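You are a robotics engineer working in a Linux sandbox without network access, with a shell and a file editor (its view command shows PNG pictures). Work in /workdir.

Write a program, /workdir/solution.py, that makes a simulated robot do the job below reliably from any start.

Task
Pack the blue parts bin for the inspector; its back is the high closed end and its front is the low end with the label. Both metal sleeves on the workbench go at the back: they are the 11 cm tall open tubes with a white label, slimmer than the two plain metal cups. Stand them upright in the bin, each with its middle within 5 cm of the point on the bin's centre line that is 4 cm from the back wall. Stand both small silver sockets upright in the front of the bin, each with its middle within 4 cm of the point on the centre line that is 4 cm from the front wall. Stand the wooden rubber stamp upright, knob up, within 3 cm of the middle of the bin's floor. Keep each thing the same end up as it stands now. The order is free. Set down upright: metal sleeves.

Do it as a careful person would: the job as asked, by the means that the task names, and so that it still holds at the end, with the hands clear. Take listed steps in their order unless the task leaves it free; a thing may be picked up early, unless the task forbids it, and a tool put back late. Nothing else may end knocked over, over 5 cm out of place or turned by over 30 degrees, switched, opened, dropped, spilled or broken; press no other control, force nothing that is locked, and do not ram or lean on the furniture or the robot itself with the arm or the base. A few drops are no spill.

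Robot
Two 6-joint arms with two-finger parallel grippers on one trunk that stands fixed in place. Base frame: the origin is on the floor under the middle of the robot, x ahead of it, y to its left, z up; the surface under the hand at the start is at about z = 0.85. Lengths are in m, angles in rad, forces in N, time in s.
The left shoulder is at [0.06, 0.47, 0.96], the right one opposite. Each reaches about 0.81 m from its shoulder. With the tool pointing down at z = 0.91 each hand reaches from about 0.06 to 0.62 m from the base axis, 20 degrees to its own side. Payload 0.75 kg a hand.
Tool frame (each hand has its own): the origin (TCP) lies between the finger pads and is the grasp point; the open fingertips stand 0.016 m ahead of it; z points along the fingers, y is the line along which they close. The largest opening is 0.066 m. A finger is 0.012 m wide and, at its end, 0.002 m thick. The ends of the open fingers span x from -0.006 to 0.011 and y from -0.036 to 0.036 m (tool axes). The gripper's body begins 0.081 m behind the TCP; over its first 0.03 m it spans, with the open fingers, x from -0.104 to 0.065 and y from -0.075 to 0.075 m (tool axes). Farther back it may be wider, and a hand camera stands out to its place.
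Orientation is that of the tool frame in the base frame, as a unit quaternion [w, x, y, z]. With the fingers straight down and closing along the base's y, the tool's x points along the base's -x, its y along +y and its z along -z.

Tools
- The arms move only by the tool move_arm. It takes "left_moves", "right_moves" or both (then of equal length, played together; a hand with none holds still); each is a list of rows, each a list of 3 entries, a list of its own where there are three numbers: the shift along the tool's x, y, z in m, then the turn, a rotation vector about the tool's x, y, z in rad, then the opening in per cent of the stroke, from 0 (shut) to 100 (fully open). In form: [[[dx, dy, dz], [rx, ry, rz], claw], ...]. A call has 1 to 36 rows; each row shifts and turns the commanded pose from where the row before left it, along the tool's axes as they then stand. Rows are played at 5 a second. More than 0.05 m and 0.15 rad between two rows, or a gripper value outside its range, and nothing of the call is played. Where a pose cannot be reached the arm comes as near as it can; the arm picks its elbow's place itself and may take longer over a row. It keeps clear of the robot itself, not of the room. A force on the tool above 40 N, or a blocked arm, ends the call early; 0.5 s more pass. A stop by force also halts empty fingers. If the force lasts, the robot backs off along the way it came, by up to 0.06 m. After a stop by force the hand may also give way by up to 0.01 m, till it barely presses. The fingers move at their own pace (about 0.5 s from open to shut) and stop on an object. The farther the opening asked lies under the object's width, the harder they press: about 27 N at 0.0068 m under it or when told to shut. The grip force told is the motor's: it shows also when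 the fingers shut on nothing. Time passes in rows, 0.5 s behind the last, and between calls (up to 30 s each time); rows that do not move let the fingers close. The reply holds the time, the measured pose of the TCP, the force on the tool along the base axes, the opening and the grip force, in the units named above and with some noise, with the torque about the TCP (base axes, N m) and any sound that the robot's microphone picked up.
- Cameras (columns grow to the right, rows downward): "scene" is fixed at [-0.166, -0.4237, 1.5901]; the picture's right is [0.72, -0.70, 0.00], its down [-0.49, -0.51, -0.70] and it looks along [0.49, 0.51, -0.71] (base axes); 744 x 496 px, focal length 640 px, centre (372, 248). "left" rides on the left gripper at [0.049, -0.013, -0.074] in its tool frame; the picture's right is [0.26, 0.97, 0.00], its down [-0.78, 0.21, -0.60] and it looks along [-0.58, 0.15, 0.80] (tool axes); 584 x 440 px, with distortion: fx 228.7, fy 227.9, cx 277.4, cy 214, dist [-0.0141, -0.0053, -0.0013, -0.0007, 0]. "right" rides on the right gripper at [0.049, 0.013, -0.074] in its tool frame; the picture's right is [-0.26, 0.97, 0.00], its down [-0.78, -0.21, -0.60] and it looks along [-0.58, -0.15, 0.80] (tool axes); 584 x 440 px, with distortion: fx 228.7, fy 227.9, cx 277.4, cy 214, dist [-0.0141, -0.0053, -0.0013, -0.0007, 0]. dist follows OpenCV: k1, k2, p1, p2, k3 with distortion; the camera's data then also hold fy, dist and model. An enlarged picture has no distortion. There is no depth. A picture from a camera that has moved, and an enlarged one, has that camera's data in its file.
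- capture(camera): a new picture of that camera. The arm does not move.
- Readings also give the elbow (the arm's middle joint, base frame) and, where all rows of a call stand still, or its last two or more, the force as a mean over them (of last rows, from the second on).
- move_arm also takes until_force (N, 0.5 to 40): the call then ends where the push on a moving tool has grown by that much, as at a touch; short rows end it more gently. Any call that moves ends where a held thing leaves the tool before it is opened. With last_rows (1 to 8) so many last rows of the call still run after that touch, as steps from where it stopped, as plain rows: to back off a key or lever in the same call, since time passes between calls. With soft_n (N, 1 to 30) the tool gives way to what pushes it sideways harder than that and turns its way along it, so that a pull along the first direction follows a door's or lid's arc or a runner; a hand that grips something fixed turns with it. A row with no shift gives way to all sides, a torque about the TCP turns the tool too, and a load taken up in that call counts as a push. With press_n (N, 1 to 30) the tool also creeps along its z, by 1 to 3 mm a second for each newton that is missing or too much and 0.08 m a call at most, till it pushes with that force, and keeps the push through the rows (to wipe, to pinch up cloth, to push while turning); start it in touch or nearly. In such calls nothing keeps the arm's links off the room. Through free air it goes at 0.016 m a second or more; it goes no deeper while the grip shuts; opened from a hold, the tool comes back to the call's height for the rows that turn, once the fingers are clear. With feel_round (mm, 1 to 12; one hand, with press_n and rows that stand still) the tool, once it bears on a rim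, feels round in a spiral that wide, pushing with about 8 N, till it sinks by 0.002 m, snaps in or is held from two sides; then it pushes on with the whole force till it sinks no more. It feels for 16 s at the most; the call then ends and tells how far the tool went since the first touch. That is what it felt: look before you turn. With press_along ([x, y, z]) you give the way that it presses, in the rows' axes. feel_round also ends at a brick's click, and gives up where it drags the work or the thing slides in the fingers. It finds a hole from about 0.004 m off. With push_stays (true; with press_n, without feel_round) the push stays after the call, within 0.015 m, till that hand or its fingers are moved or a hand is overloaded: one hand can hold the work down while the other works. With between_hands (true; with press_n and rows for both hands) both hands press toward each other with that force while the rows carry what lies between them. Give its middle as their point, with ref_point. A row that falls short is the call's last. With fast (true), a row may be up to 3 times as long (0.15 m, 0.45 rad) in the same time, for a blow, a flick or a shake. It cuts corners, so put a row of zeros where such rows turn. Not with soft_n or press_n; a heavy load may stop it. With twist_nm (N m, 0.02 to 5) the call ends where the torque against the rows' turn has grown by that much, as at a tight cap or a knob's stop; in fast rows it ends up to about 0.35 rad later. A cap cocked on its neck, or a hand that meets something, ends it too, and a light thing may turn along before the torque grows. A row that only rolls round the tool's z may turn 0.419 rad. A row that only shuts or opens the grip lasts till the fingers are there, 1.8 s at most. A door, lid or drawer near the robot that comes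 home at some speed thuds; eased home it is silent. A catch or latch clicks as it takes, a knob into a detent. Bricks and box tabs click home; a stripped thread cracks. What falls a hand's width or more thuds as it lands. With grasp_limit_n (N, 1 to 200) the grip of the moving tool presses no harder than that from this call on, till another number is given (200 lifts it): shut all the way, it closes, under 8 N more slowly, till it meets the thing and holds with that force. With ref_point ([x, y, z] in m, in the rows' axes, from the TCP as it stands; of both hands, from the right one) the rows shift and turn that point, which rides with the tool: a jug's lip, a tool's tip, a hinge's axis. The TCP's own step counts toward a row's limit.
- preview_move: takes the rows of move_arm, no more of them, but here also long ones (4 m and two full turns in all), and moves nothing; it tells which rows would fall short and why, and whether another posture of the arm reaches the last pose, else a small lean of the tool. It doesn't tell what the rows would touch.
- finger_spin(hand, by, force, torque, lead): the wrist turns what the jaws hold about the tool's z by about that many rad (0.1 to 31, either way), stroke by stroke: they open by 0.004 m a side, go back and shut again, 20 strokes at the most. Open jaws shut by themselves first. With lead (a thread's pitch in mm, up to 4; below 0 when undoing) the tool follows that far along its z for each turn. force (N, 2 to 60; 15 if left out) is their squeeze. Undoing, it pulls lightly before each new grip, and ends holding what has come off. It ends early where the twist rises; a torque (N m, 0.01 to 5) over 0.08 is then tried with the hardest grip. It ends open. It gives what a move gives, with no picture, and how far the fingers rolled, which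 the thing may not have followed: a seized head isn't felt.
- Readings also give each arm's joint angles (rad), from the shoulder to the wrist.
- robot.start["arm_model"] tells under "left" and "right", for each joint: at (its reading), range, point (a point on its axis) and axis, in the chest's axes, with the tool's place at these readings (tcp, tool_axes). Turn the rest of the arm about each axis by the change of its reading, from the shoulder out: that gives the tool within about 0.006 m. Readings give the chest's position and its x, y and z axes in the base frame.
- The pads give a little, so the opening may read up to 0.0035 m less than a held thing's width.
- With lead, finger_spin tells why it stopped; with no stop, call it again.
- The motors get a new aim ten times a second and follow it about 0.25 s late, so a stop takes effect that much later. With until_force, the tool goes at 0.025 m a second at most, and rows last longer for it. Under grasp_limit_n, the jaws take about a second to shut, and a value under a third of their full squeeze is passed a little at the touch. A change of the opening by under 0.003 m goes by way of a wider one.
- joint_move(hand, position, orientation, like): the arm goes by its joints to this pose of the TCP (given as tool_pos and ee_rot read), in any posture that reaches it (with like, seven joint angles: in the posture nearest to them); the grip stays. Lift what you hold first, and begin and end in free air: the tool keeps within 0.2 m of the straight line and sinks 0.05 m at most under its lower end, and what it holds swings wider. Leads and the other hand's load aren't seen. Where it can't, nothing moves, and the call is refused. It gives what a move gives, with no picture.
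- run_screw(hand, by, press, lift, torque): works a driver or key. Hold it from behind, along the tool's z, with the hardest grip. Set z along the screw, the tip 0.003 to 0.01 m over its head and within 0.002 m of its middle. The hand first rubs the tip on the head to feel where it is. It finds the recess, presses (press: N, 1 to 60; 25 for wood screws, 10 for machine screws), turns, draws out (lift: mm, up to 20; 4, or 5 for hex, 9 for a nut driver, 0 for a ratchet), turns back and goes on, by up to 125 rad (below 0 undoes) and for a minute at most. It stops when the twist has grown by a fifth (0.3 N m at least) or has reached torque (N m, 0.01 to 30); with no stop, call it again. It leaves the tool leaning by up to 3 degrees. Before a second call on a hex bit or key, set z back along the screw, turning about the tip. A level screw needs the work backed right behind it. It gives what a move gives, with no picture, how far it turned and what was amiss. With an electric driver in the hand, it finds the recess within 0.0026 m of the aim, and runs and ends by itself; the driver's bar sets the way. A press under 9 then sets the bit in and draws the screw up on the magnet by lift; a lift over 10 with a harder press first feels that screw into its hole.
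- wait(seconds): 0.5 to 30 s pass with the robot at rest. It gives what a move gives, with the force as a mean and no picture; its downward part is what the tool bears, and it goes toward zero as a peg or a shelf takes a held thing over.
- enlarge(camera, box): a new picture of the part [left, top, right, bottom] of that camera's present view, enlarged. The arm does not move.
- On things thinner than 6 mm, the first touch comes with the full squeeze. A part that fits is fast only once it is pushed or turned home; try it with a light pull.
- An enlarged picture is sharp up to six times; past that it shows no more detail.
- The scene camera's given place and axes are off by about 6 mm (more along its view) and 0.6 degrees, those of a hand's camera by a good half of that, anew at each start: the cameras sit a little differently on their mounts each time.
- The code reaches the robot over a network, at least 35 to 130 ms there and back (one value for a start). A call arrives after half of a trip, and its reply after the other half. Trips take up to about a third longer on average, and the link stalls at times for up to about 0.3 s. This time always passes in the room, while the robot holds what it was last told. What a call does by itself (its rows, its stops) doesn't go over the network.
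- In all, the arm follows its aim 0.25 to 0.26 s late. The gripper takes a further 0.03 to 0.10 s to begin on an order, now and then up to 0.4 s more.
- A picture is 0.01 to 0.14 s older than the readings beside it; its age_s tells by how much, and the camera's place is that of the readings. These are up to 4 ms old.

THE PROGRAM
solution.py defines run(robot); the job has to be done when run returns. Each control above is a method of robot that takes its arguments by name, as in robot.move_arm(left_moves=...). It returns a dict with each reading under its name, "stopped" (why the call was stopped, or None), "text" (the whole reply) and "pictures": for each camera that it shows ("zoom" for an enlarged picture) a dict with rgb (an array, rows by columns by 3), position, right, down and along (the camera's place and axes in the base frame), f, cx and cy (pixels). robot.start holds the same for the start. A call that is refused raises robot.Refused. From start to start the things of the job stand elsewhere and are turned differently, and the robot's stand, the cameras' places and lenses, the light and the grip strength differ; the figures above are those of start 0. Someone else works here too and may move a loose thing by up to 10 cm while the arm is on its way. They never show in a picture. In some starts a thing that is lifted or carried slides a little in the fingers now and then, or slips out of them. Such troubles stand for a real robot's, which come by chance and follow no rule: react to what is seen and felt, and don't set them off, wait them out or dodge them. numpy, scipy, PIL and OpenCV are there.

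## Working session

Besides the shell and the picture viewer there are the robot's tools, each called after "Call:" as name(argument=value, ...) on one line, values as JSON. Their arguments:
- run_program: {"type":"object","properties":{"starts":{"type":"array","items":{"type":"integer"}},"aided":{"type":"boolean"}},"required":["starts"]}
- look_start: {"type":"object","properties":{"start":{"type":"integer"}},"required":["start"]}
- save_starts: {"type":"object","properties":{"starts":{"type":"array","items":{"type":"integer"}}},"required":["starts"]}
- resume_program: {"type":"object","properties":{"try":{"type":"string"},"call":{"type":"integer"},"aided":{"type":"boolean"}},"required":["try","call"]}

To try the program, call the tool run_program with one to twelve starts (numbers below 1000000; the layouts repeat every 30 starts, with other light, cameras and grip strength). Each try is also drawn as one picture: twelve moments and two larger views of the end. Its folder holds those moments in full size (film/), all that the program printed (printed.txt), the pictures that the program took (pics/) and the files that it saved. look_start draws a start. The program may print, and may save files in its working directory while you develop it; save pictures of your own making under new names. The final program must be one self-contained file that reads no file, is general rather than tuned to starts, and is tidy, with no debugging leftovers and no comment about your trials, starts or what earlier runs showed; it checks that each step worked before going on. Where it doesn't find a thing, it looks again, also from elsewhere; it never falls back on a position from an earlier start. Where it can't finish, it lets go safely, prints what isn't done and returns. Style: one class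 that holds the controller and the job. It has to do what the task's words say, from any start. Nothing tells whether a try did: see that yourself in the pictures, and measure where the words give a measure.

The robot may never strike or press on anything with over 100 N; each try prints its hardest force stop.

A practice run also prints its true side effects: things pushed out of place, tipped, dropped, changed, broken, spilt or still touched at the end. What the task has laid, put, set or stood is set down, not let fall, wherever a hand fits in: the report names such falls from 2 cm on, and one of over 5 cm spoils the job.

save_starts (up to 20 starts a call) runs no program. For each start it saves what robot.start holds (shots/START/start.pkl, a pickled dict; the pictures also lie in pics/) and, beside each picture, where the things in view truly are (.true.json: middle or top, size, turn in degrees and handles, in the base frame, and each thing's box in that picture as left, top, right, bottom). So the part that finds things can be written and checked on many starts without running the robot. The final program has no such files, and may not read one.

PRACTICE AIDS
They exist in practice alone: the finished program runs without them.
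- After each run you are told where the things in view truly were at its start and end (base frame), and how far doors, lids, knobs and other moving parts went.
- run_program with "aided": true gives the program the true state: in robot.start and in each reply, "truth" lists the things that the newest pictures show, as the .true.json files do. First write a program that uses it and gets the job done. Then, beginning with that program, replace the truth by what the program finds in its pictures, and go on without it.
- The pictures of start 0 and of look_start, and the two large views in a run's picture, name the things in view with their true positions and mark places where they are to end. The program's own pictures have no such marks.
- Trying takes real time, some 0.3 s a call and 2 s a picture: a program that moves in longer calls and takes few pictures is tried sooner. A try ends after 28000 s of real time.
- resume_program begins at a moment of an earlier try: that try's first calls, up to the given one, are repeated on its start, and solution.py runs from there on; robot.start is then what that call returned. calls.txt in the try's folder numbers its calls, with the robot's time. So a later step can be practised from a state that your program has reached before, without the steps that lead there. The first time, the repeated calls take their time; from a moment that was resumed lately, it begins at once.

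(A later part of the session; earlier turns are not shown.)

View /workdir/dev/a.jpg

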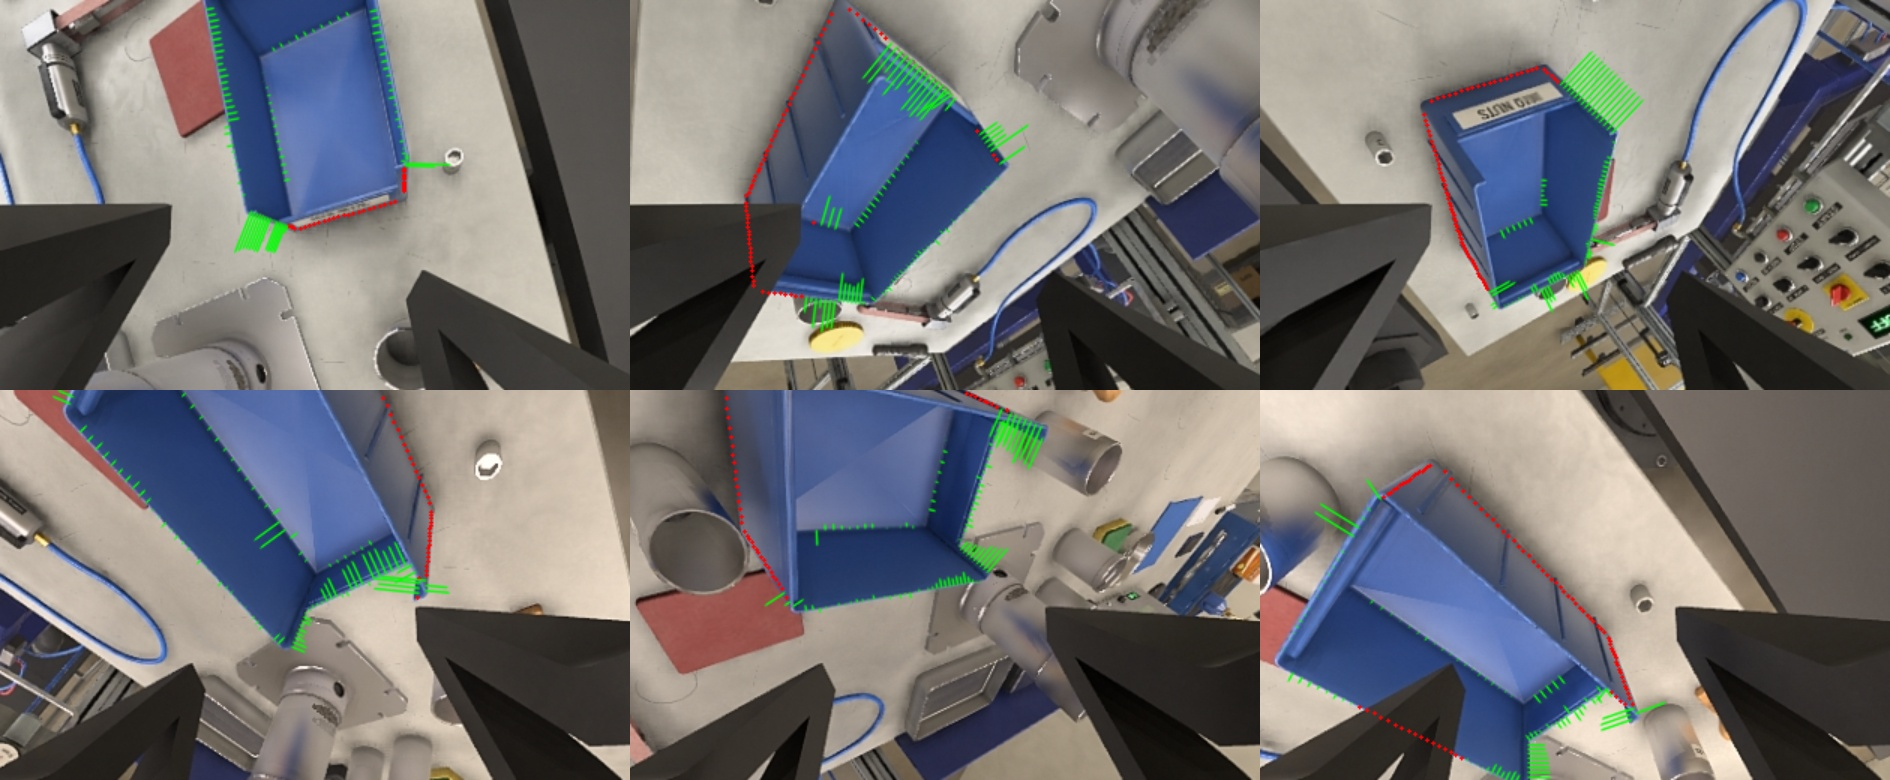

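```bash
cd /workdir && ls -la . src dev runs && cat dev/build.sh && cat src/a_head.py src/consts.py src/b_motion.py
```

```text
.:
total 36
drwxr-xr-x  8 agent agent 4096 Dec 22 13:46 .
drwxr-xr-x 22 root  root  4096 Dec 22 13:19 ..
drwxr-xr-x  3 agent agent 4096 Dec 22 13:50 dev
drwxr-xr-x  2 agent agent 4096 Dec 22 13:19 pics
drwxr-xr-x 21 agent agent 4096 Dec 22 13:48 runs
drwxr-xr-x 32 agent agent 4096 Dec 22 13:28 shots
-rw-r--r--  1 agent agent  141 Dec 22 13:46 solution.py
drwxr-xr-x  2 agent agent 4096 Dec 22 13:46 src
drwxr-xr-x  3 agent agent 4096 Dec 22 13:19 start0

dev:
total 2908
drwxr-xr-x 3 agent agent   4096 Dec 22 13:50 .
drwxr-xr-x 8 agent agent   4096 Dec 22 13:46 ..
drwxr-xr-x 2 agent agent   4096 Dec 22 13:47 __pycache__
-rw-r--r-- 1 agent agent 372276 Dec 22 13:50 a.jpg
-rw-r--r-- 1 agent agent 239736 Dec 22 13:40 b.jpg
-rw-r--r-- 1 agent agent   3130 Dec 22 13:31 base.py
-rw-r--r-- 1 agent agent   5439 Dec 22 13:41 binfit.py
-rw-r--r-- 1 agent agent     95 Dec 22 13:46 build.sh
-rw-r--r-- 1 agent agent   1673 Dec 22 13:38 cam.py
-rw-r--r-- 1 agent agent   3211 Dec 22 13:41 jfit.py
-rw-r--r-- 1 agent agent    960 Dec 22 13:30 lay.py
-rw-r--r-- 1 agent agent 442274 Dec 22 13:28 m0.jpg
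-rw-r--r-- 1 agent agent 493113 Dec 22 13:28 m1.jpg
-rw-r--r-- 1 agent agent 401443 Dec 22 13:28 m2.jpg
-rw-r--r-- 1 agent agent 457044 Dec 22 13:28 m3.jpg
-rw-r--r-- 1 agent agent 456213 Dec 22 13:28 m4.jpg
-rw-r--r-- 1 agent agent  27479 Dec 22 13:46 main.py
-rw-r--r-- 1 agent agent    593 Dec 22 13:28 mont.py
-rw-r--r-- 1 agent agent   1357 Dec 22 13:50 off.py
-rw-r--r-- 1 agent agent   1602 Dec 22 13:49 rec.py
-rw-r--r-- 1 agent agent    834 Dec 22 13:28 summ.py
-rw-r--r-- 1 agent agent    951 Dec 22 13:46 t1.py
-rw-r--r-- 1 agent agent    997 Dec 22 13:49 t2.py
-rw-r--r-- 1 agent agent    164 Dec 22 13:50 t3.py
-rw-r--r-- 1 agent agent    730 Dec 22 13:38 v1.py

runs:
total 84
drwxr-xr-x 21 agent agent 4096 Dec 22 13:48 .
drwxr-xr-x  8 agent agent 4096 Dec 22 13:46 ..
drwxr-xr-x  4 agent agent 4096 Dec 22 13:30 003_start0
drwxr-xr-x  4 agent agent 4096 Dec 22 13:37 004_start0
drwxr-xr-x  4 agent agent 4096 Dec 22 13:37 004_start5
drwxr-xr-x  4 agent agent 4096 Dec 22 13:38 004_start7
drwxr-xr-x  4 agent agent 4096 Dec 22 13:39 005_start1
drwxr-xr-x  4 agent agent 4096 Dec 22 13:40 005_start22
drwxr-xr-x  4 agent agent 4096 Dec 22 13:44 006_start3
drwxr-xr-x  4 agent agent 4096 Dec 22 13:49 007_start30
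drwxr-xr-x  4 agent agent 4096 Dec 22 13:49 007_start33
drwxr-xr-x  4 agent agent 4096 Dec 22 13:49 007_start34
drwxr-xr-x  4 agent agent 4096 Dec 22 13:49 007_start36
drwxr-xr-x  4 agent agent 4096 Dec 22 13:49 007_start37
drwxr-xr-x  4 agent agent 4096 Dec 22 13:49 007_start41
drwxr-xr-x  4 agent agent 4096 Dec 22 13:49 007_start47
drwxr-xr-x  4 agent agent 4096 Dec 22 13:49 007_start48
drwxr-xr-x  4 agent agent 4096 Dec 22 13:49 007_start51
drwxr-xr-x  4 agent agent 4096 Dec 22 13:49 007_start54
drwxr-xr-x  4 agent agent 4096 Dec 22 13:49 007_start56
drwxr-xr-x  4 agent agent 4096 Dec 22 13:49 007_start59

src:
total 48
drwxr-xr-x 2 agent agent  4096 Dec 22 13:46 .
drwxr-xr-x 8 agent agent  4096 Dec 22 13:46 ..
-rw-r--r-- 1 agent agent  3878 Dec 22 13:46 a_head.py
-rw-r--r-- 1 agent agent  7823 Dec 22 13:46 b_motion.py
-rw-r--r-- 1 agent agent 14374 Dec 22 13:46 c_pictures.py
-rw-r--r-- 1 agent agent   259 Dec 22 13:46 consts.py
-rw-r--r-- 1 agent agent  1111 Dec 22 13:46 g_job.py
-rw-r--r-- 1 agent agent    45 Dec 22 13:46 z_tail.py
cd /workdir; cat src/[a-z]_*.py | sed -e '/^#CONSTANTS/{r src/consts.py' -e 'd}' > dev/main.py
"""Pack the blue parts bin: sleeves at the back, sockets in front, stamp in the middle.

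Poses are 4 x 4 matrices in the base frame. The bin's own frame has its origin on the
bench under the bin's middle, x toward its back wall and z up.
"""
from itertools import product
from types import SimpleNamespace

import cv2
import numpy as np
from scipy.spatial.transform import Rotation

# The robot.
HANDS = ("left", "right")
SIDE = {"left": 1.0, "right": -1.0}
SHOULDER = {hand: np.array([0.06, 0.47 * SIDE[hand], 0.96]) for hand in HANDS}
UPPER_ARM, FOREARM, WRIST_TO_TCP = 0.3059, 0.3, 0.1997
STROKE = 0.066
TOOL_DOWN = np.diag([-1.0, 1.0, -1.0, 1.0])
WRIST_TO_TOOL = np.array([[0, 0, 1, WRIST_TO_TCP], [0, 1, 0, 0], [-1, 0, 0, 0], [0, 0, 0, 1.0]])
DEAD_BAND = np.array([0.004, 0.010, 0.011, 0.004, 0.005, 0.005])  # half widths, rad

# What the calibration estimates, as parts of one vector, and how well it is known at first.
OFFSETS = {"left": slice(0, 6), "right": slice(6, 12)}
MOUNT = {"left": slice(12, 18), "right": slice(18, 24), "scene": slice(24, 30)}
BIN = slice(30, 33)
FIRST_DOUBT = np.array([0.02, 0.008, 0.01, 0.04, 0.03, 0.07] * 2
                       + [0.002, 0.002, 0.005, 0.005, 0.005, 0.005] * 2
                       + [0.004, 0.004, 0.01, 0.009, 0.009, 0.009] + [0.05, 0.05, 0.3])

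# The bench and the bin. Lengths and widths are halves.
BENCH = 0.85
BIN_HEIGHT, BIN_FRONT_HEIGHT, BIN_FLOOR = 0.125, 0.067, 0.004
BIN_TOP, BIN_BOTTOM, BIN_INSIDE = (0.1171, 0.0744), (0.114, 0.0707), (0.1105, 0.068)
#CONSTANTS


def shift(x=0.0, y=0.0, z=0.0):
    """Pose that only shifts; arrays give a stack of poses."""
    offset = np.stack(np.broadcast_arrays(x, y, z), -1)
    pose = np.tile(np.eye(4), offset.shape[:-1] + (1, 1))
    pose[..., :3, 3] = offset
    return pose


def turn(axis, angle):
    """Pose that only turns about "x", "y" or "z"; an array gives a stack of poses."""
    i, j = {"x": (1, 2), "y": (2, 0), "z": (0, 1)}[axis]
    pose = np.tile(np.eye(4), np.shape(angle) + (1, 1))
    pose[..., i, i] = pose[..., j, j] = np.cos(angle)
    pose[..., j, i] = np.sin(angle)
    pose[..., i, j] = -np.sin(angle)
    return pose


def nudge(six):
    """Pose from a shift and a rotation vector."""
    six = np.asarray(six, float)
    pose = shift(six[..., 0], six[..., 1], six[..., 2])
    pose[..., :3, :3] = Rotation.from_rotvec(six[..., 3:]).as_matrix()
    return pose


def step_between(first, second):
    """Shift and rotation vector from one pose to another, in the first one's axes."""
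    change = np.linalg.inv(first) @ second
    return np.r_[change[:3, 3], Rotation.from_matrix(change[:3, :3]).as_rotvec()]


def carry_points(pose, points):
    """Points given in a pose's axes, in the outer frame."""
    return points @ np.swapaxes(pose[..., :3, :3], -1, -2) + pose[..., None, :3, 3]


def unit(vectors):
    return vectors / (np.linalg.norm(vectors, axis=-1, keepdims=True) + 1e-12)


def sample(image, pixels):
    """Interpolated values of an image at a 2-D array of pixel positions; zero outside."""
    return cv2.remap(image, pixels.astype(np.float32), None, cv2.INTER_LINEAR)


def blueness(rgb):
    return (rgb[..., 2] - rgb[..., 0]) / (rgb[..., 2] + rgb[..., 0] + 20.0)


class BinPacker:
    """The controller and the job."""

    def __init__(self, robot):
        self.robot = robot
        self.readings = robot.start
        self.aim = {hand: self.read_pose(hand) for hand in HANDS}
        self.opening = {hand: 100.0 for hand in HANDS}
        self.last_way = {hand: np.zeros(6) for hand in HANDS}
        self.told_mount = {
            hand: np.linalg.inv(self.aim[hand]) @ self.told_pose(robot.start["pictures"][hand])
            for hand in HANDS}
        self.estimate = np.zeros(len(FIRST_DOUBT))
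        self.doubt = np.diag(FIRST_DOUBT ** 2)
        self.shape = self.bin_shape()
        self.things = []
VIEW_SLACK = np.array([0.0007] * 3 + [0.0025] * 3)
FINGER = ((0.017, (-0.008, 0.009), (-0.001, 0.003)),
          (-0.032, (-0.022, 0.019), (0.002, 0.025)),
          (-0.05, (-0.03, 0.028), (0.005, 0.028)),
          (-0.069, (-0.02, 0.02), (0.005, 0.028)))

    # ------------------------------------------------------------------ kinematics

    @staticmethod
    def forward(hand, joints):
        """Tool pose at these joint angles."""
        q = np.moveaxis(joints, -1, 0)
        return (shift(*SHOULDER[hand]) @ turn("z", q[0]) @ turn("y", q[1]) @ shift(UPPER_ARM)
                @ turn("y", q[2]) @ shift(FOREARM) @ turn("x", q[3]) @ turn("y", q[4])
                @ turn("x", q[5]) @ WRIST_TO_TOOL)

    @staticmethod
    def wrist(hand, pose):
        """The wrist's place, from the shoulder."""
        return pose[..., :3, 3] - WRIST_TO_TCP * pose[..., :3, 2] - SHOULDER[hand]

    def stretch(self, hand, pose):
        return np.linalg.norm(self.wrist(hand, pose), axis=-1)

    def joints(self, hand, pose):
        """Joint angles for a tool pose, with the elbow up."""
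        wrist = self.wrist(hand, pose)
        span = np.clip(np.linalg.norm(wrist, axis=-1), 0.02, UPPER_ARM + FOREARM - 1e-6)
        heading = np.arctan2(wrist[..., 1], wrist[..., 0])
        rise = np.arctan2(wrist[..., 2], np.hypot(wrist[..., 0], wrist[..., 1]))
        spare = UPPER_ARM ** 2 - FOREARM ** 2
        upper = rise + np.arccos((span ** 2 + spare) / (2 * UPPER_ARM * span))
        fore = rise - np.arccos((span ** 2 - spare) / (2 * FOREARM * span))
        rest = turn("y", fore) @ turn("z", -heading) @ pose @ np.linalg.inv(WRIST_TO_TOOL)
        return np.stack([heading, -upper, upper - fore,
                         np.arctan2(rest[..., 1, 0], -rest[..., 2, 0]),
                         np.arccos(np.clip(rest[..., 0, 0], -1, 1)),
                         np.arctan2(rest[..., 0, 1], rest[..., 0, 2])], -1)

    def within_limits(self, hand, pose):
        """Whether the joints keep clear of their ends and of the straight wrist."""
        q = np.moveaxis(self.joints(hand, pose), -1, 0)
        return ((q[2] < 2.5) & (abs(q[3]) < 1.3) & (q[4] > 0.4) & (q[4] < 2.12)
                & (abs(q[5]) < 2.85))

    def read_pose(self, hand):
        """Tool pose as the motors tell it."""
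        w, x, y, z = self.readings[f"{hand}_ee_rot"]
        pose = shift(*self.readings[f"{hand}_tool_pos"])
        pose[:3, :3] = Rotation.from_quat([x, y, z, w]).as_matrix()
        return pose

    def offset_pose(self, hand, pose, offsets):
        return self.forward(hand, self.joints(hand, pose) + offsets)

    def tool_pose(self, hand):
        """Where the tool truly is."""
        return self.offset_pose(hand, self.read_pose(hand), self.estimate[OFFSETS[hand]])

    def gap(self, hand):
        return self.readings[f"{hand}_finger_gap"]

    # ---------------------------------------------------------------------- motion

    def between(self, hand, first, last, parts):
        """Poses along a straight way; the wrist rolls the way round that its range allows."""
        tilt = np.cross(first[:3, 2], last[:3, 2])
        tilt = unit(tilt) * np.arctan2(np.linalg.norm(tilt), first[:3, 2] @ last[:3, 2])
        poses = np.tile(first, (len(parts), 1, 1))
        poses[:, :3, 3] += np.outer(parts, last[:3, 3] - first[:3, 3])
        poses[:, :3, :3] = Rotation.from_rotvec(np.outer(parts, tilt)).as_matrix() @ first[:3, :3]
        start, end = self.joints(hand, first)[5], self.joints(hand, last)[5]
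        return poses @ turn("z", start + parts * (end - start) - self.joints(hand, poses)[:, 5])

    def play(self, hand, aims, speed, **options):
        """Send the arm through these commanded poses. True if it went all the way."""
        rows, before = [], self.joints(hand, self.read_pose(hand))
        for aim in aims:
            first = self.aim[hand]
            for count in range(1, 400):
                poses = self.between(hand, first, aim, np.linspace(0, 1, count + 1))
                steps = np.array([step_between(*pair) for pair in zip(poses, poses[1:])])
                length, angle = np.linalg.norm(steps.reshape(-1, 2, 3), axis=2).max(0)
                if length <= speed / 5 and angle <= min(0.14, 0.03 + 0.6 * speed):
                    break
            rows += [[step[:3].tolist(), step[3:].tolist(), self.opening[hand]] for step in steps]
            self.aim[hand] = aim
        for begin in range(0, len(rows), 36):
            self.readings = self.robot.move_arm(**{f"{hand}_moves": rows[begin:begin + 36]},
                                                **options)
            if self.readings["stopped"] or "out of reach" in self.readings["text"]:
                self.aim[hand] = self.read_pose(hand)
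                self.last_way[hand] = np.zeros(6)
                return False
        if len(rows) > 2:
            way = self.joints(hand, poses[-1]) - self.joints(hand, poses[len(poses) // 2 - 1])
        else:
            way = self.joints(hand, self.read_pose(hand)) - before
        self.last_way[hand] = np.where(abs(way) > 0.002, np.sign(way), self.last_way[hand])
        return True

    def travel(self, hand, *poses, speed=0.22):
        """Go through these true poses, to within a centimetre or two."""
        offsets = self.estimate[OFFSETS[hand]]
        return self.play(hand, [self.offset_pose(hand, pose, -offsets) for pose in poses], speed)

    def creep(self, hand, pose, tolerance=0.0015, tries=4, speed=0.05):
        """Go to a true pose nearby, making up for each joint's lag and dead band."""
        goal = self.joints(hand, pose) - self.estimate[OFFSETS[hand]]
        for _ in range(tries):
            miss = step_between(self.tool_pose(hand), pose)
            if np.linalg.norm(miss[:3]) < tolerance and np.linalg.norm(miss[3:]) < 0.02:
                break
            error = goal - self.joints(hand, self.read_pose(hand))
            way = np.where(abs(error) > DEAD_BAND / 3, np.sign(error), self.last_way[hand])
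            lead = (self.joints(hand, self.aim[hand]) + error - goal
                    + (way - self.last_way[hand]) * DEAD_BAND)
            aim = self.forward(hand, goal + np.clip(lead, -5 * DEAD_BAND, 5 * DEAD_BAND))
            self.last_way[hand] = way
            if not self.play(hand, [aim], speed):
                return False
        return True

    def set_gap(self, hand, gap, **options):
        """Open or shut the fingers with the arm at rest."""
        self.opening[hand] = float(np.clip(100 * gap / STROKE, 0, 100))
        return self.play(hand, [self.aim[hand]] * 3, 0.05, **options)

    def park(self, hand):
        """Lift the empty hand and take it out of the way of the other."""
        self.rise(hand)
        self.opening[hand] = 100.0
        self.travel(hand, shift(0.27, 0.5 * SIDE[hand], 1.14) @ TOOL_DOWN)

    def rise(self, hand, height=1.07):
        """Take the hand up to where it clears the bin and the things."""
        pose = self.tool_pose(hand)
        if pose[2, 3] < height - 0.02:
            self.travel(hand, self.eased(hand, shift(z=height - pose[2, 3]) @ pose))

    def eased(self, hand, pose, pivot=(0.0, 0.0, 0.0), limit=0.575):
        """The pose leant outward, about a point of the tool, till the arm reaches it."""
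        centre = carry_points(pose, np.asarray(pivot)[..., None, :])[..., 0, :]
        inward = SHOULDER[hand] - centre
        lever = self.wrist(hand, pose) + inward
        far, long = np.linalg.norm(inward, axis=-1), np.linalg.norm(lever, axis=-1)
        now = np.arccos(np.clip((inward * lever).sum(-1) / (far * long), -1, 1))
        most = np.arccos(np.clip((far ** 2 + long ** 2 - limit ** 2) / (2 * far * long), -1, 1))
        lean = unit(np.cross(lever, inward)) * np.maximum(now - most, 0)[..., None]
        swing = Rotation.from_rotvec(lean.reshape(-1, 3)).as_matrix().reshape(lean.shape + (3,))
        eased = pose.copy()
        eased[..., :3, 3] -= centre
        eased[..., :3, :] = swing @ eased[..., :3, :]
        eased[..., :3, 3] += centre
        return eased
```

```bash
cd /workdir && cat src/c_pictures.py src/g_job.py src/z_tail.py; cat solution.py
```

```text
    # -------------------------------------------------------------------- pictures

    @staticmethod
    def told_pose(picture):
        """A camera's pose as it comes with its picture."""
        left, _, right = np.linalg.svd(
            np.column_stack([picture["right"], picture["down"], picture["along"]]))
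        pose = shift(*picture["position"])
        pose[:3, :3] = left @ right
        return pose

    def make_view(self, camera, picture):
        """A picture with all that is needed to relate its pixels to the room."""
        view = SimpleNamespace(
            camera=camera, rgb=np.asarray(picture["rgb"], np.float32),
            told=self.told_pose(picture), slack=np.zeros(6), edges={},
            focal=np.array([picture["f"], picture.get("fy", picture["f"])]),
            centre=np.array([picture["cx"], picture["cy"]]) - 0.5,
            dist=np.asarray(picture.get("dist", np.zeros(5)), float))
        if camera in HANDS:
            view.joints = self.joints(camera, view.told @ np.linalg.inv(self.told_mount[camera]))
        view.pose = self.camera_pose(view, self.estimate)
        view.free = np.ones(view.rgb.shape[:2], np.float32)
        if camera in HANDS:
            for side in (-1, 1):
                outline = self.project(view, self.finger_outline(self.gap(camera)) * [1, side, 1],
                                       self.told_mount[camera] @ nudge(self.estimate[MOUNT[camera]]))
                for part in (outline[:8], outline[4:]):
                    cv2.fillConvexPoly(view.free, cv2.convexHull(part.round().astype(np.int32)), 0)
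        return view

    @staticmethod
    def finger_outline(gap):
        """Corners of the cross-sections of the finger at +y, from its tip back."""
        return np.array([[x, gap / 2 + y, z] for z, xs, ys in FINGER for x in xs for y in ys])

    def look(self, camera, box=None):
        """Take a picture, or an enlarged part of one."""
        if box is None:
            return self.make_view(camera, self.robot.capture(camera=camera)["pictures"][camera])
        reply = self.robot.enlarge(camera=camera, box=[int(edge) for edge in box])
        return self.make_view(camera, reply["pictures"]["zoom"])

    def camera_pose(self, view, estimate):
        """Where a view's camera truly was, going by a calibration."""
        pose = view.told
        if view.camera in HANDS:
            pose = (self.forward(view.camera, view.joints + estimate[OFFSETS[view.camera]])
                    @ self.told_mount[view.camera])
        return pose @ nudge(estimate[MOUNT[view.camera]])

    @staticmethod
    def project(view, points, pose=None):
        """Pixel positions of points; those behind the camera land outside the picture."""
        pose = view.pose if pose is None else pose
        local = (points - pose[:3, 3]) @ pose[:3, :3]
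        flat = local[..., :2] / np.maximum(local[..., 2:], 1e-4)
        flat /= np.maximum(np.linalg.norm(flat, axis=-1, keepdims=True) / 2.2, 1)
        x, y = flat[..., 0], flat[..., 1]
        k1, k2, p1, p2, k3 = view.dist
        r2 = np.minimum(x * x + y * y, 3.2)
        gain = 1 + r2 * (k1 + r2 * (k2 + r2 * k3))
        bent = np.stack([x * gain + 2 * p1 * x * y + p2 * (r2 + 2 * x * x),
                         y * gain + 2 * p2 * x * y + p1 * (r2 + 2 * y * y)], -1)
        return bent * view.focal + view.centre

    def viewpoint(self, hand, target, span, rise, swing, roll):
        """Tool pose that has a point well in the hand camera's view.

        The wrist lies `span` from the shoulder, `rise` above level and `swing` to the side
        of the line to the point; `roll` is the last joint's angle.
        """
        away = target - SHOULDER[hand]
        heading = np.arctan2(away[1], away[0]) + swing * SIDE[hand]
        wrist = (shift(*SHOULDER[hand]) @ turn("z", heading) @ turn("y", -rise) @ shift(span))[:3, 3]
        frame = shift(*wrist) @ TOOL_DOWN
        sight = np.array([0.049 - 0.2 * (np.linalg.norm(target - wrist) - 0.125), 0,
                          np.linalg.norm(target - wrist)])
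        for _ in range(6):
            frame = frame @ turn("z", roll - self.joints(hand, frame @ shift(z=WRIST_TO_TCP))[5])
            wanted = unit((target - wrist) @ frame[:3, :3])
            frame = frame @ nudge(np.r_[0, 0, 0, np.cross(unit(sight), wanted)])
        return frame @ shift(z=WRIST_TO_TCP)

    # --------------------------------------------------------- the bin, calibration

    @staticmethod
    def bin_frame(place):
        return shift(place[..., 0], place[..., 1], BENCH) @ turn("z", place[..., 2])

    @property
    def bin_pose(self):
        return self.bin_frame(self.estimate[BIN])

    @staticmethod
    def bin_shape():
        """The bin's outer faces, and points with directions along its edges."""
        def ring(half, z, radius=0.008):
            angles = np.radians([start + part for start in (180, 270, 0, 90)
                                 for part in (0, 30, 60, 90)])
            corners = np.repeat([[-1, -1], [1, -1], [1, 1], [-1, 1]], 4, 0) * np.subtract(half, radius)
            return np.c_[corners + radius * np.c_[np.cos(angles), np.sin(angles)], np.full(16, z)]

        top, foot = ring(BIN_TOP, BIN_HEIGHT), ring(BIN_BOTTOM, 0.001)
        floor = ring(BIN_INSIDE, BIN_FLOOR, 0.015)
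        low = foot + (top - foot) * BIN_FRONT_HEIGHT / BIN_HEIGHT
        label = np.array([[-BIN_TOP[0], y, z] for y, z in
                          ((0.06, 0.062), (-0.06, 0.062), (-0.06, 0.026), (0.06, 0.026))])
        faces = [[foot[i], foot[i + 1], top[i + 1], top[i]] for i in range(15)]
        faces += [[foot[i], foot[i + 1], foot[14 - i], foot[15 - i]] for i in range(7)]
        faces += [[foot[15], foot[0], low[0], low[15]], [low[15], low[0], label[1], label[0]], label]
        lines = [(level[i], level[i + 1]) for level in (top, foot) for i in (3, 7, 11)]
        lines += [(foot[15], foot[0]), (low[15], low[0]), label[:2], label[2:], *zip(foot, top)]
        outer = len(lines)
        lines += [(floor[i], floor[(i + 1) % 16]) for i in (3, 7, 11, 15)]
        points, along, on_floor = [], [], []
        for number, (first, last) in enumerate(lines):
            count = int(np.linalg.norm(last - first) / (0.006 if number < outer else 0.01))
            points += list(np.linspace(first, last, 2 * count + 1)[1::2])
            along += [unit(last - first)] * count
            on_floor += [number >= outer] * count
        return SimpleNamespace(faces=np.array(faces), points=np.array(points),
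                               along=np.array(along), on_floor=np.array(on_floor))

    def bin_outline(self, view, frame):
        """Edge points of the bin that a view shows: numbers, pixels and outward normals."""
        shape = self.shape
        eye = (view.pose[:3, 3] - frame[:3, 3]) @ frame[:3, :3]
        rays = unit(shape.points - eye)
        aside = unit(np.cross(rays, shape.along))
        corners = shape.faces - eye
        fences = np.cross(corners, np.roll(corners, -1, 1))
        fences *= np.sign((fences[:, 0] * corners[:, 2]).sum(1))[:, None, None]
        one, other = [((fences @ (rays + way * aside).T) > 0).all(1).any(0) for way in (1e-5, -1e-5)]
        outward = np.where(one[:, None], -aside, aside)
        outward[shape.on_floor] = np.cross(shape.along[shape.on_floor], [0, 0, 1])
        at_rim = shape.points + rays * ((BIN_HEIGHT - shape.points[:, 2]) / rays[:, 2])[:, None]
        seen = (one != other) | (shape.on_floor & (abs(at_rim[:, :2]) < [0.1, 0.06]).all(1))
        numbers = np.flatnonzero(seen)
        pixels, ahead, beside = [self.project(view, carry_points(frame, (shape.points + step)[seen]))
                                 for step in (0, 1e-4 * shape.along, 1e-4 * outward)]
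        normals = unit(1e4 * (ahead - pixels)[:, ::-1] * [1, -1])
        normals *= np.sign((normals * (beside - pixels)).sum(1))[:, None]
        inside = ((pixels > 2) & (pixels < np.subtract(view.free.shape[::-1], 3))).all(1)
        return numbers[inside], pixels[inside], normals[inside]

    def match_bin(self, view, reach):
        """Find the bin's edges within `reach` pixels of where they are expected."""
        numbers, pixels, normals = self.bin_outline(view, self.bin_pose)
        view.expected = 0
        if len(numbers) == 0:
            return numbers, pixels, normals
        on_floor = self.shape.on_floor[numbers]
        view.expected = int(((sample(view.free, pixels[None])[0] > 0.99) & ~on_floor).sum())
        steps = np.arange(-reach - 3, reach + 3.01, 0.5)
        line = pixels[:, None] + steps[:, None] * normals[:, None]
        across = normals[:, None, ::-1] * [1, -1]
        colour = sum(sample(view.rgb, line + k * across) for k in (-1.2, 0, 1.2)) / 3
        free, blue = sample(view.free, line) > 0.99, blueness(colour)
        contrast = np.linalg.norm(colour[:, 7:-5] - colour[:, 5:-7], axis=2)
        contrast[on_floor] = (colour[on_floor, 4:-8] - colour[on_floor, 8:-4]).sum(2)
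        fitting = (blue[:, :-12] > 0.25) & (blue[:, 12:] < 0.17) & (blue[:, 4:-8] - blue[:, 8:-4] > 0.06)
        fitting[on_floor] = (blue[on_floor, 12:] > 0.25) & (blue[on_floor, :-12] > 0.15) & (reach < 10)
        steps = steps[6:-6]
        merit = contrast * (fitting & free[:, :-12] & free[:, 12:]) * np.exp(-0.25 * (steps / reach) ** 2)
        row, best = np.arange(len(merit)), merit[:, 1:-1].argmax(1) + 1
        before, peak, after = [contrast[row, best + k] for k in (-1, 0, 1)]
        fine = np.clip(0.5 * (before - after) / np.minimum(before - 2 * peak + after, -1e-6), -1, 1)
        found = pixels + (steps[best] + 0.5 * fine)[:, None] * normals
        good = merit[row, best] > 8
        return numbers[good], found[good], normals[good]

    def calibrate(self, views, reaches):
        """Fit joint offsets, camera mounts and the bin's place to the bin's edges.

        Each view's camera may also lie a little off the common model (its slack).
        """
        prior, certainty = self.estimate.copy(), np.linalg.inv(self.doubt)
        stiffness = np.diag(VIEW_SLACK ** -2.0)
        for reach in reaches:
            matches = [self.match_bin(view, reach) for view in views]
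            for _ in range(2):
                total, pull = certainty.copy(), certainty @ (prior - self.estimate)
                terms = []
                for view, match in zip(views, matches):
                    weight, push = self.edge_forces(view, *match, reach)
                    effect = self.effect_on_view(view)
                    give = np.linalg.inv(weight + stiffness)
                    total += effect.T @ stiffness @ give @ weight @ effect
                    pull += effect.T @ stiffness @ give @ (push + weight @ view.slack)
                    terms.append((give @ (push + weight @ view.slack), give @ weight @ effect))
                change = np.linalg.solve(total, pull)
                self.estimate = self.estimate + change
                for view, (alone, shared) in zip(views, terms):
                    view.slack = alone - shared @ change
                    view.pose = self.camera_pose(view, self.estimate) @ nudge(view.slack)
        self.doubt = np.linalg.inv(total)

    def edge_forces(self, view, numbers, found, normals, reach):
        """Normal equations for the move of a camera that lays the bin on its found edges."""
        points = carry_points(self.bin_pose, self.shape.points[numbers])
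        poses = [view.pose, *(view.pose @ nudge(1e-6 * np.eye(6)))]
        miss, *moved = [((self.project(view, points, pose) - found) * normals).sum(1) for pose in poses]
        slope = (np.array(moved) - miss) / 1e-6
        view.matched = int(((abs(miss) < 1.2) & ~self.shape.on_floor[numbers]).sum())
        trust = 0.15 / ((reach / 6) ** 2 + miss ** 2)
        return (slope * trust) @ slope.T, -(slope * trust) @ miss

    def effect_on_view(self, view):
        """How each estimated number moves a camera against the bin."""
        def relative(estimate):
            return np.linalg.inv(self.bin_frame(estimate[BIN])) @ self.camera_pose(view, estimate)

        effect, now = np.zeros((6, len(self.estimate))), relative(self.estimate)
        steps = 1e-6 * np.eye(len(self.estimate))
        for i in np.r_[OFFSETS.get(view.camera, slice(0, 0)), MOUNT[view.camera], BIN]:
            effect[:, i] = step_between(now, relative(self.estimate + steps[i])) / 1e-6
        return effect

    def bin_overlap(self, views, places):
        """For each place of the bin, how well its faces cover the blue of the views."""
        frames, total = self.bin_frame(places), np.zeros(len(places))
        faces = self.shape.faces[[3, 7, 11, 18, 22]]
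        for view in views:
            shrink = 4
            votes = np.where(blueness(view.rgb) > 0.2, 1.0, -1.0) * view.free
            if view.camera == "scene":
                votes[(votes < 0) & (view.rgb.max(2) < 70)] = -0.3
            votes = cv2.resize(votes, None, fx=1 / shrink, fy=1 / shrink, interpolation=cv2.INTER_AREA)
            pixels = self.project(view, carry_points(frames, faces.reshape(-1, 3)))
            pixels = (((pixels + 0.5) / shrink - 0.5) * 16).astype(np.int32).reshape(len(places), -1, 4, 2)
            distance = np.linalg.norm(frames[:, :3, 3].mean(0) - view.pose[:3, 3])
            area = (shrink * distance / view.focal[0]) ** 2
            for i, polygons in enumerate(pixels):
                cover = np.zeros(votes.shape, np.uint8)
                for polygon in polygons:
                    cv2.fillConvexPoly(cover, polygon, 1, shift=4)
                total[i] += votes[cover > 0].sum() * area
        return total / len(views)

    def search_bin(self, views):
        """The bin's rough place (x, y, heading) and the blue area that speaks for it."""
        places = np.array(list(product(np.arange(0.2, 0.61, 0.04), np.arange(-0.48, 0.49, 0.04),
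                                       np.radians(np.arange(0, 180, 30)))))
        best = places[self.bin_overlap(views, places).argmax()]
        for step, turns in ((0.015, np.arange(0, 360, 10)), (0.005, np.r_[-9:10:3, 171:190:3])):
            span = step * np.arange(-2, 3)
            places = best + np.array(list(product(span, span, np.radians(turns))))
            overlap = self.bin_overlap(views, places)
            best = places[overlap.argmax()]
        return best, overlap.max()

    def survey(self):
        for hand in HANDS:
            self.park(hand)
        views = [self.look("scene")]
        place, area = self.search_bin(views)
        print('bin', place, area)
        target = np.array([*place[:2], BENCH + 0.07])
        for hand in HANDS:
            side = SIDE[hand]
            tour = [((0.33, 0.38 * side, BENCH), 0.46, 0.95, 0.0, 0.0),
                    ((0.36, 0.22 * side, BENCH), 0.5, 0.85, 0.1, -0.7),
                    (target, 0.55, 0.8, 0.25, -1.7), (target, 0.56, 0.66, 0.0, -0.8),
                    (target, 0.55, 0.76, -0.35, 0.0), (target, 0.56, 0.7, 0.0, 1.9),
                    (target, 0.42, 0.95, 0.0, 1.0), (target, 0.44, 0.95, 0.45, 0.0),
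                    ((0.3, 0.12 * side, BENCH), 0.5, 0.75, 0.0, 0.0),
                    ((0.33, 0.33 * side, BENCH), 0.42, 0.95, -0.6, 0.0)]
            for point, span, rise, swing, roll in tour:
                self.travel(hand, self.viewpoint(hand, np.array(point), span, rise, swing, roll * side))
                views.append(self.look(hand))
            self.park(hand)
        return views, place


def run(robot):
    BinPacker(robot).run()
import sys; sys.path.insert(0,'/workdir/dev')
from main import *
from rec import Rec
def run(robot):
    b=BinPacker(Rec(robot)); b.survey()
```

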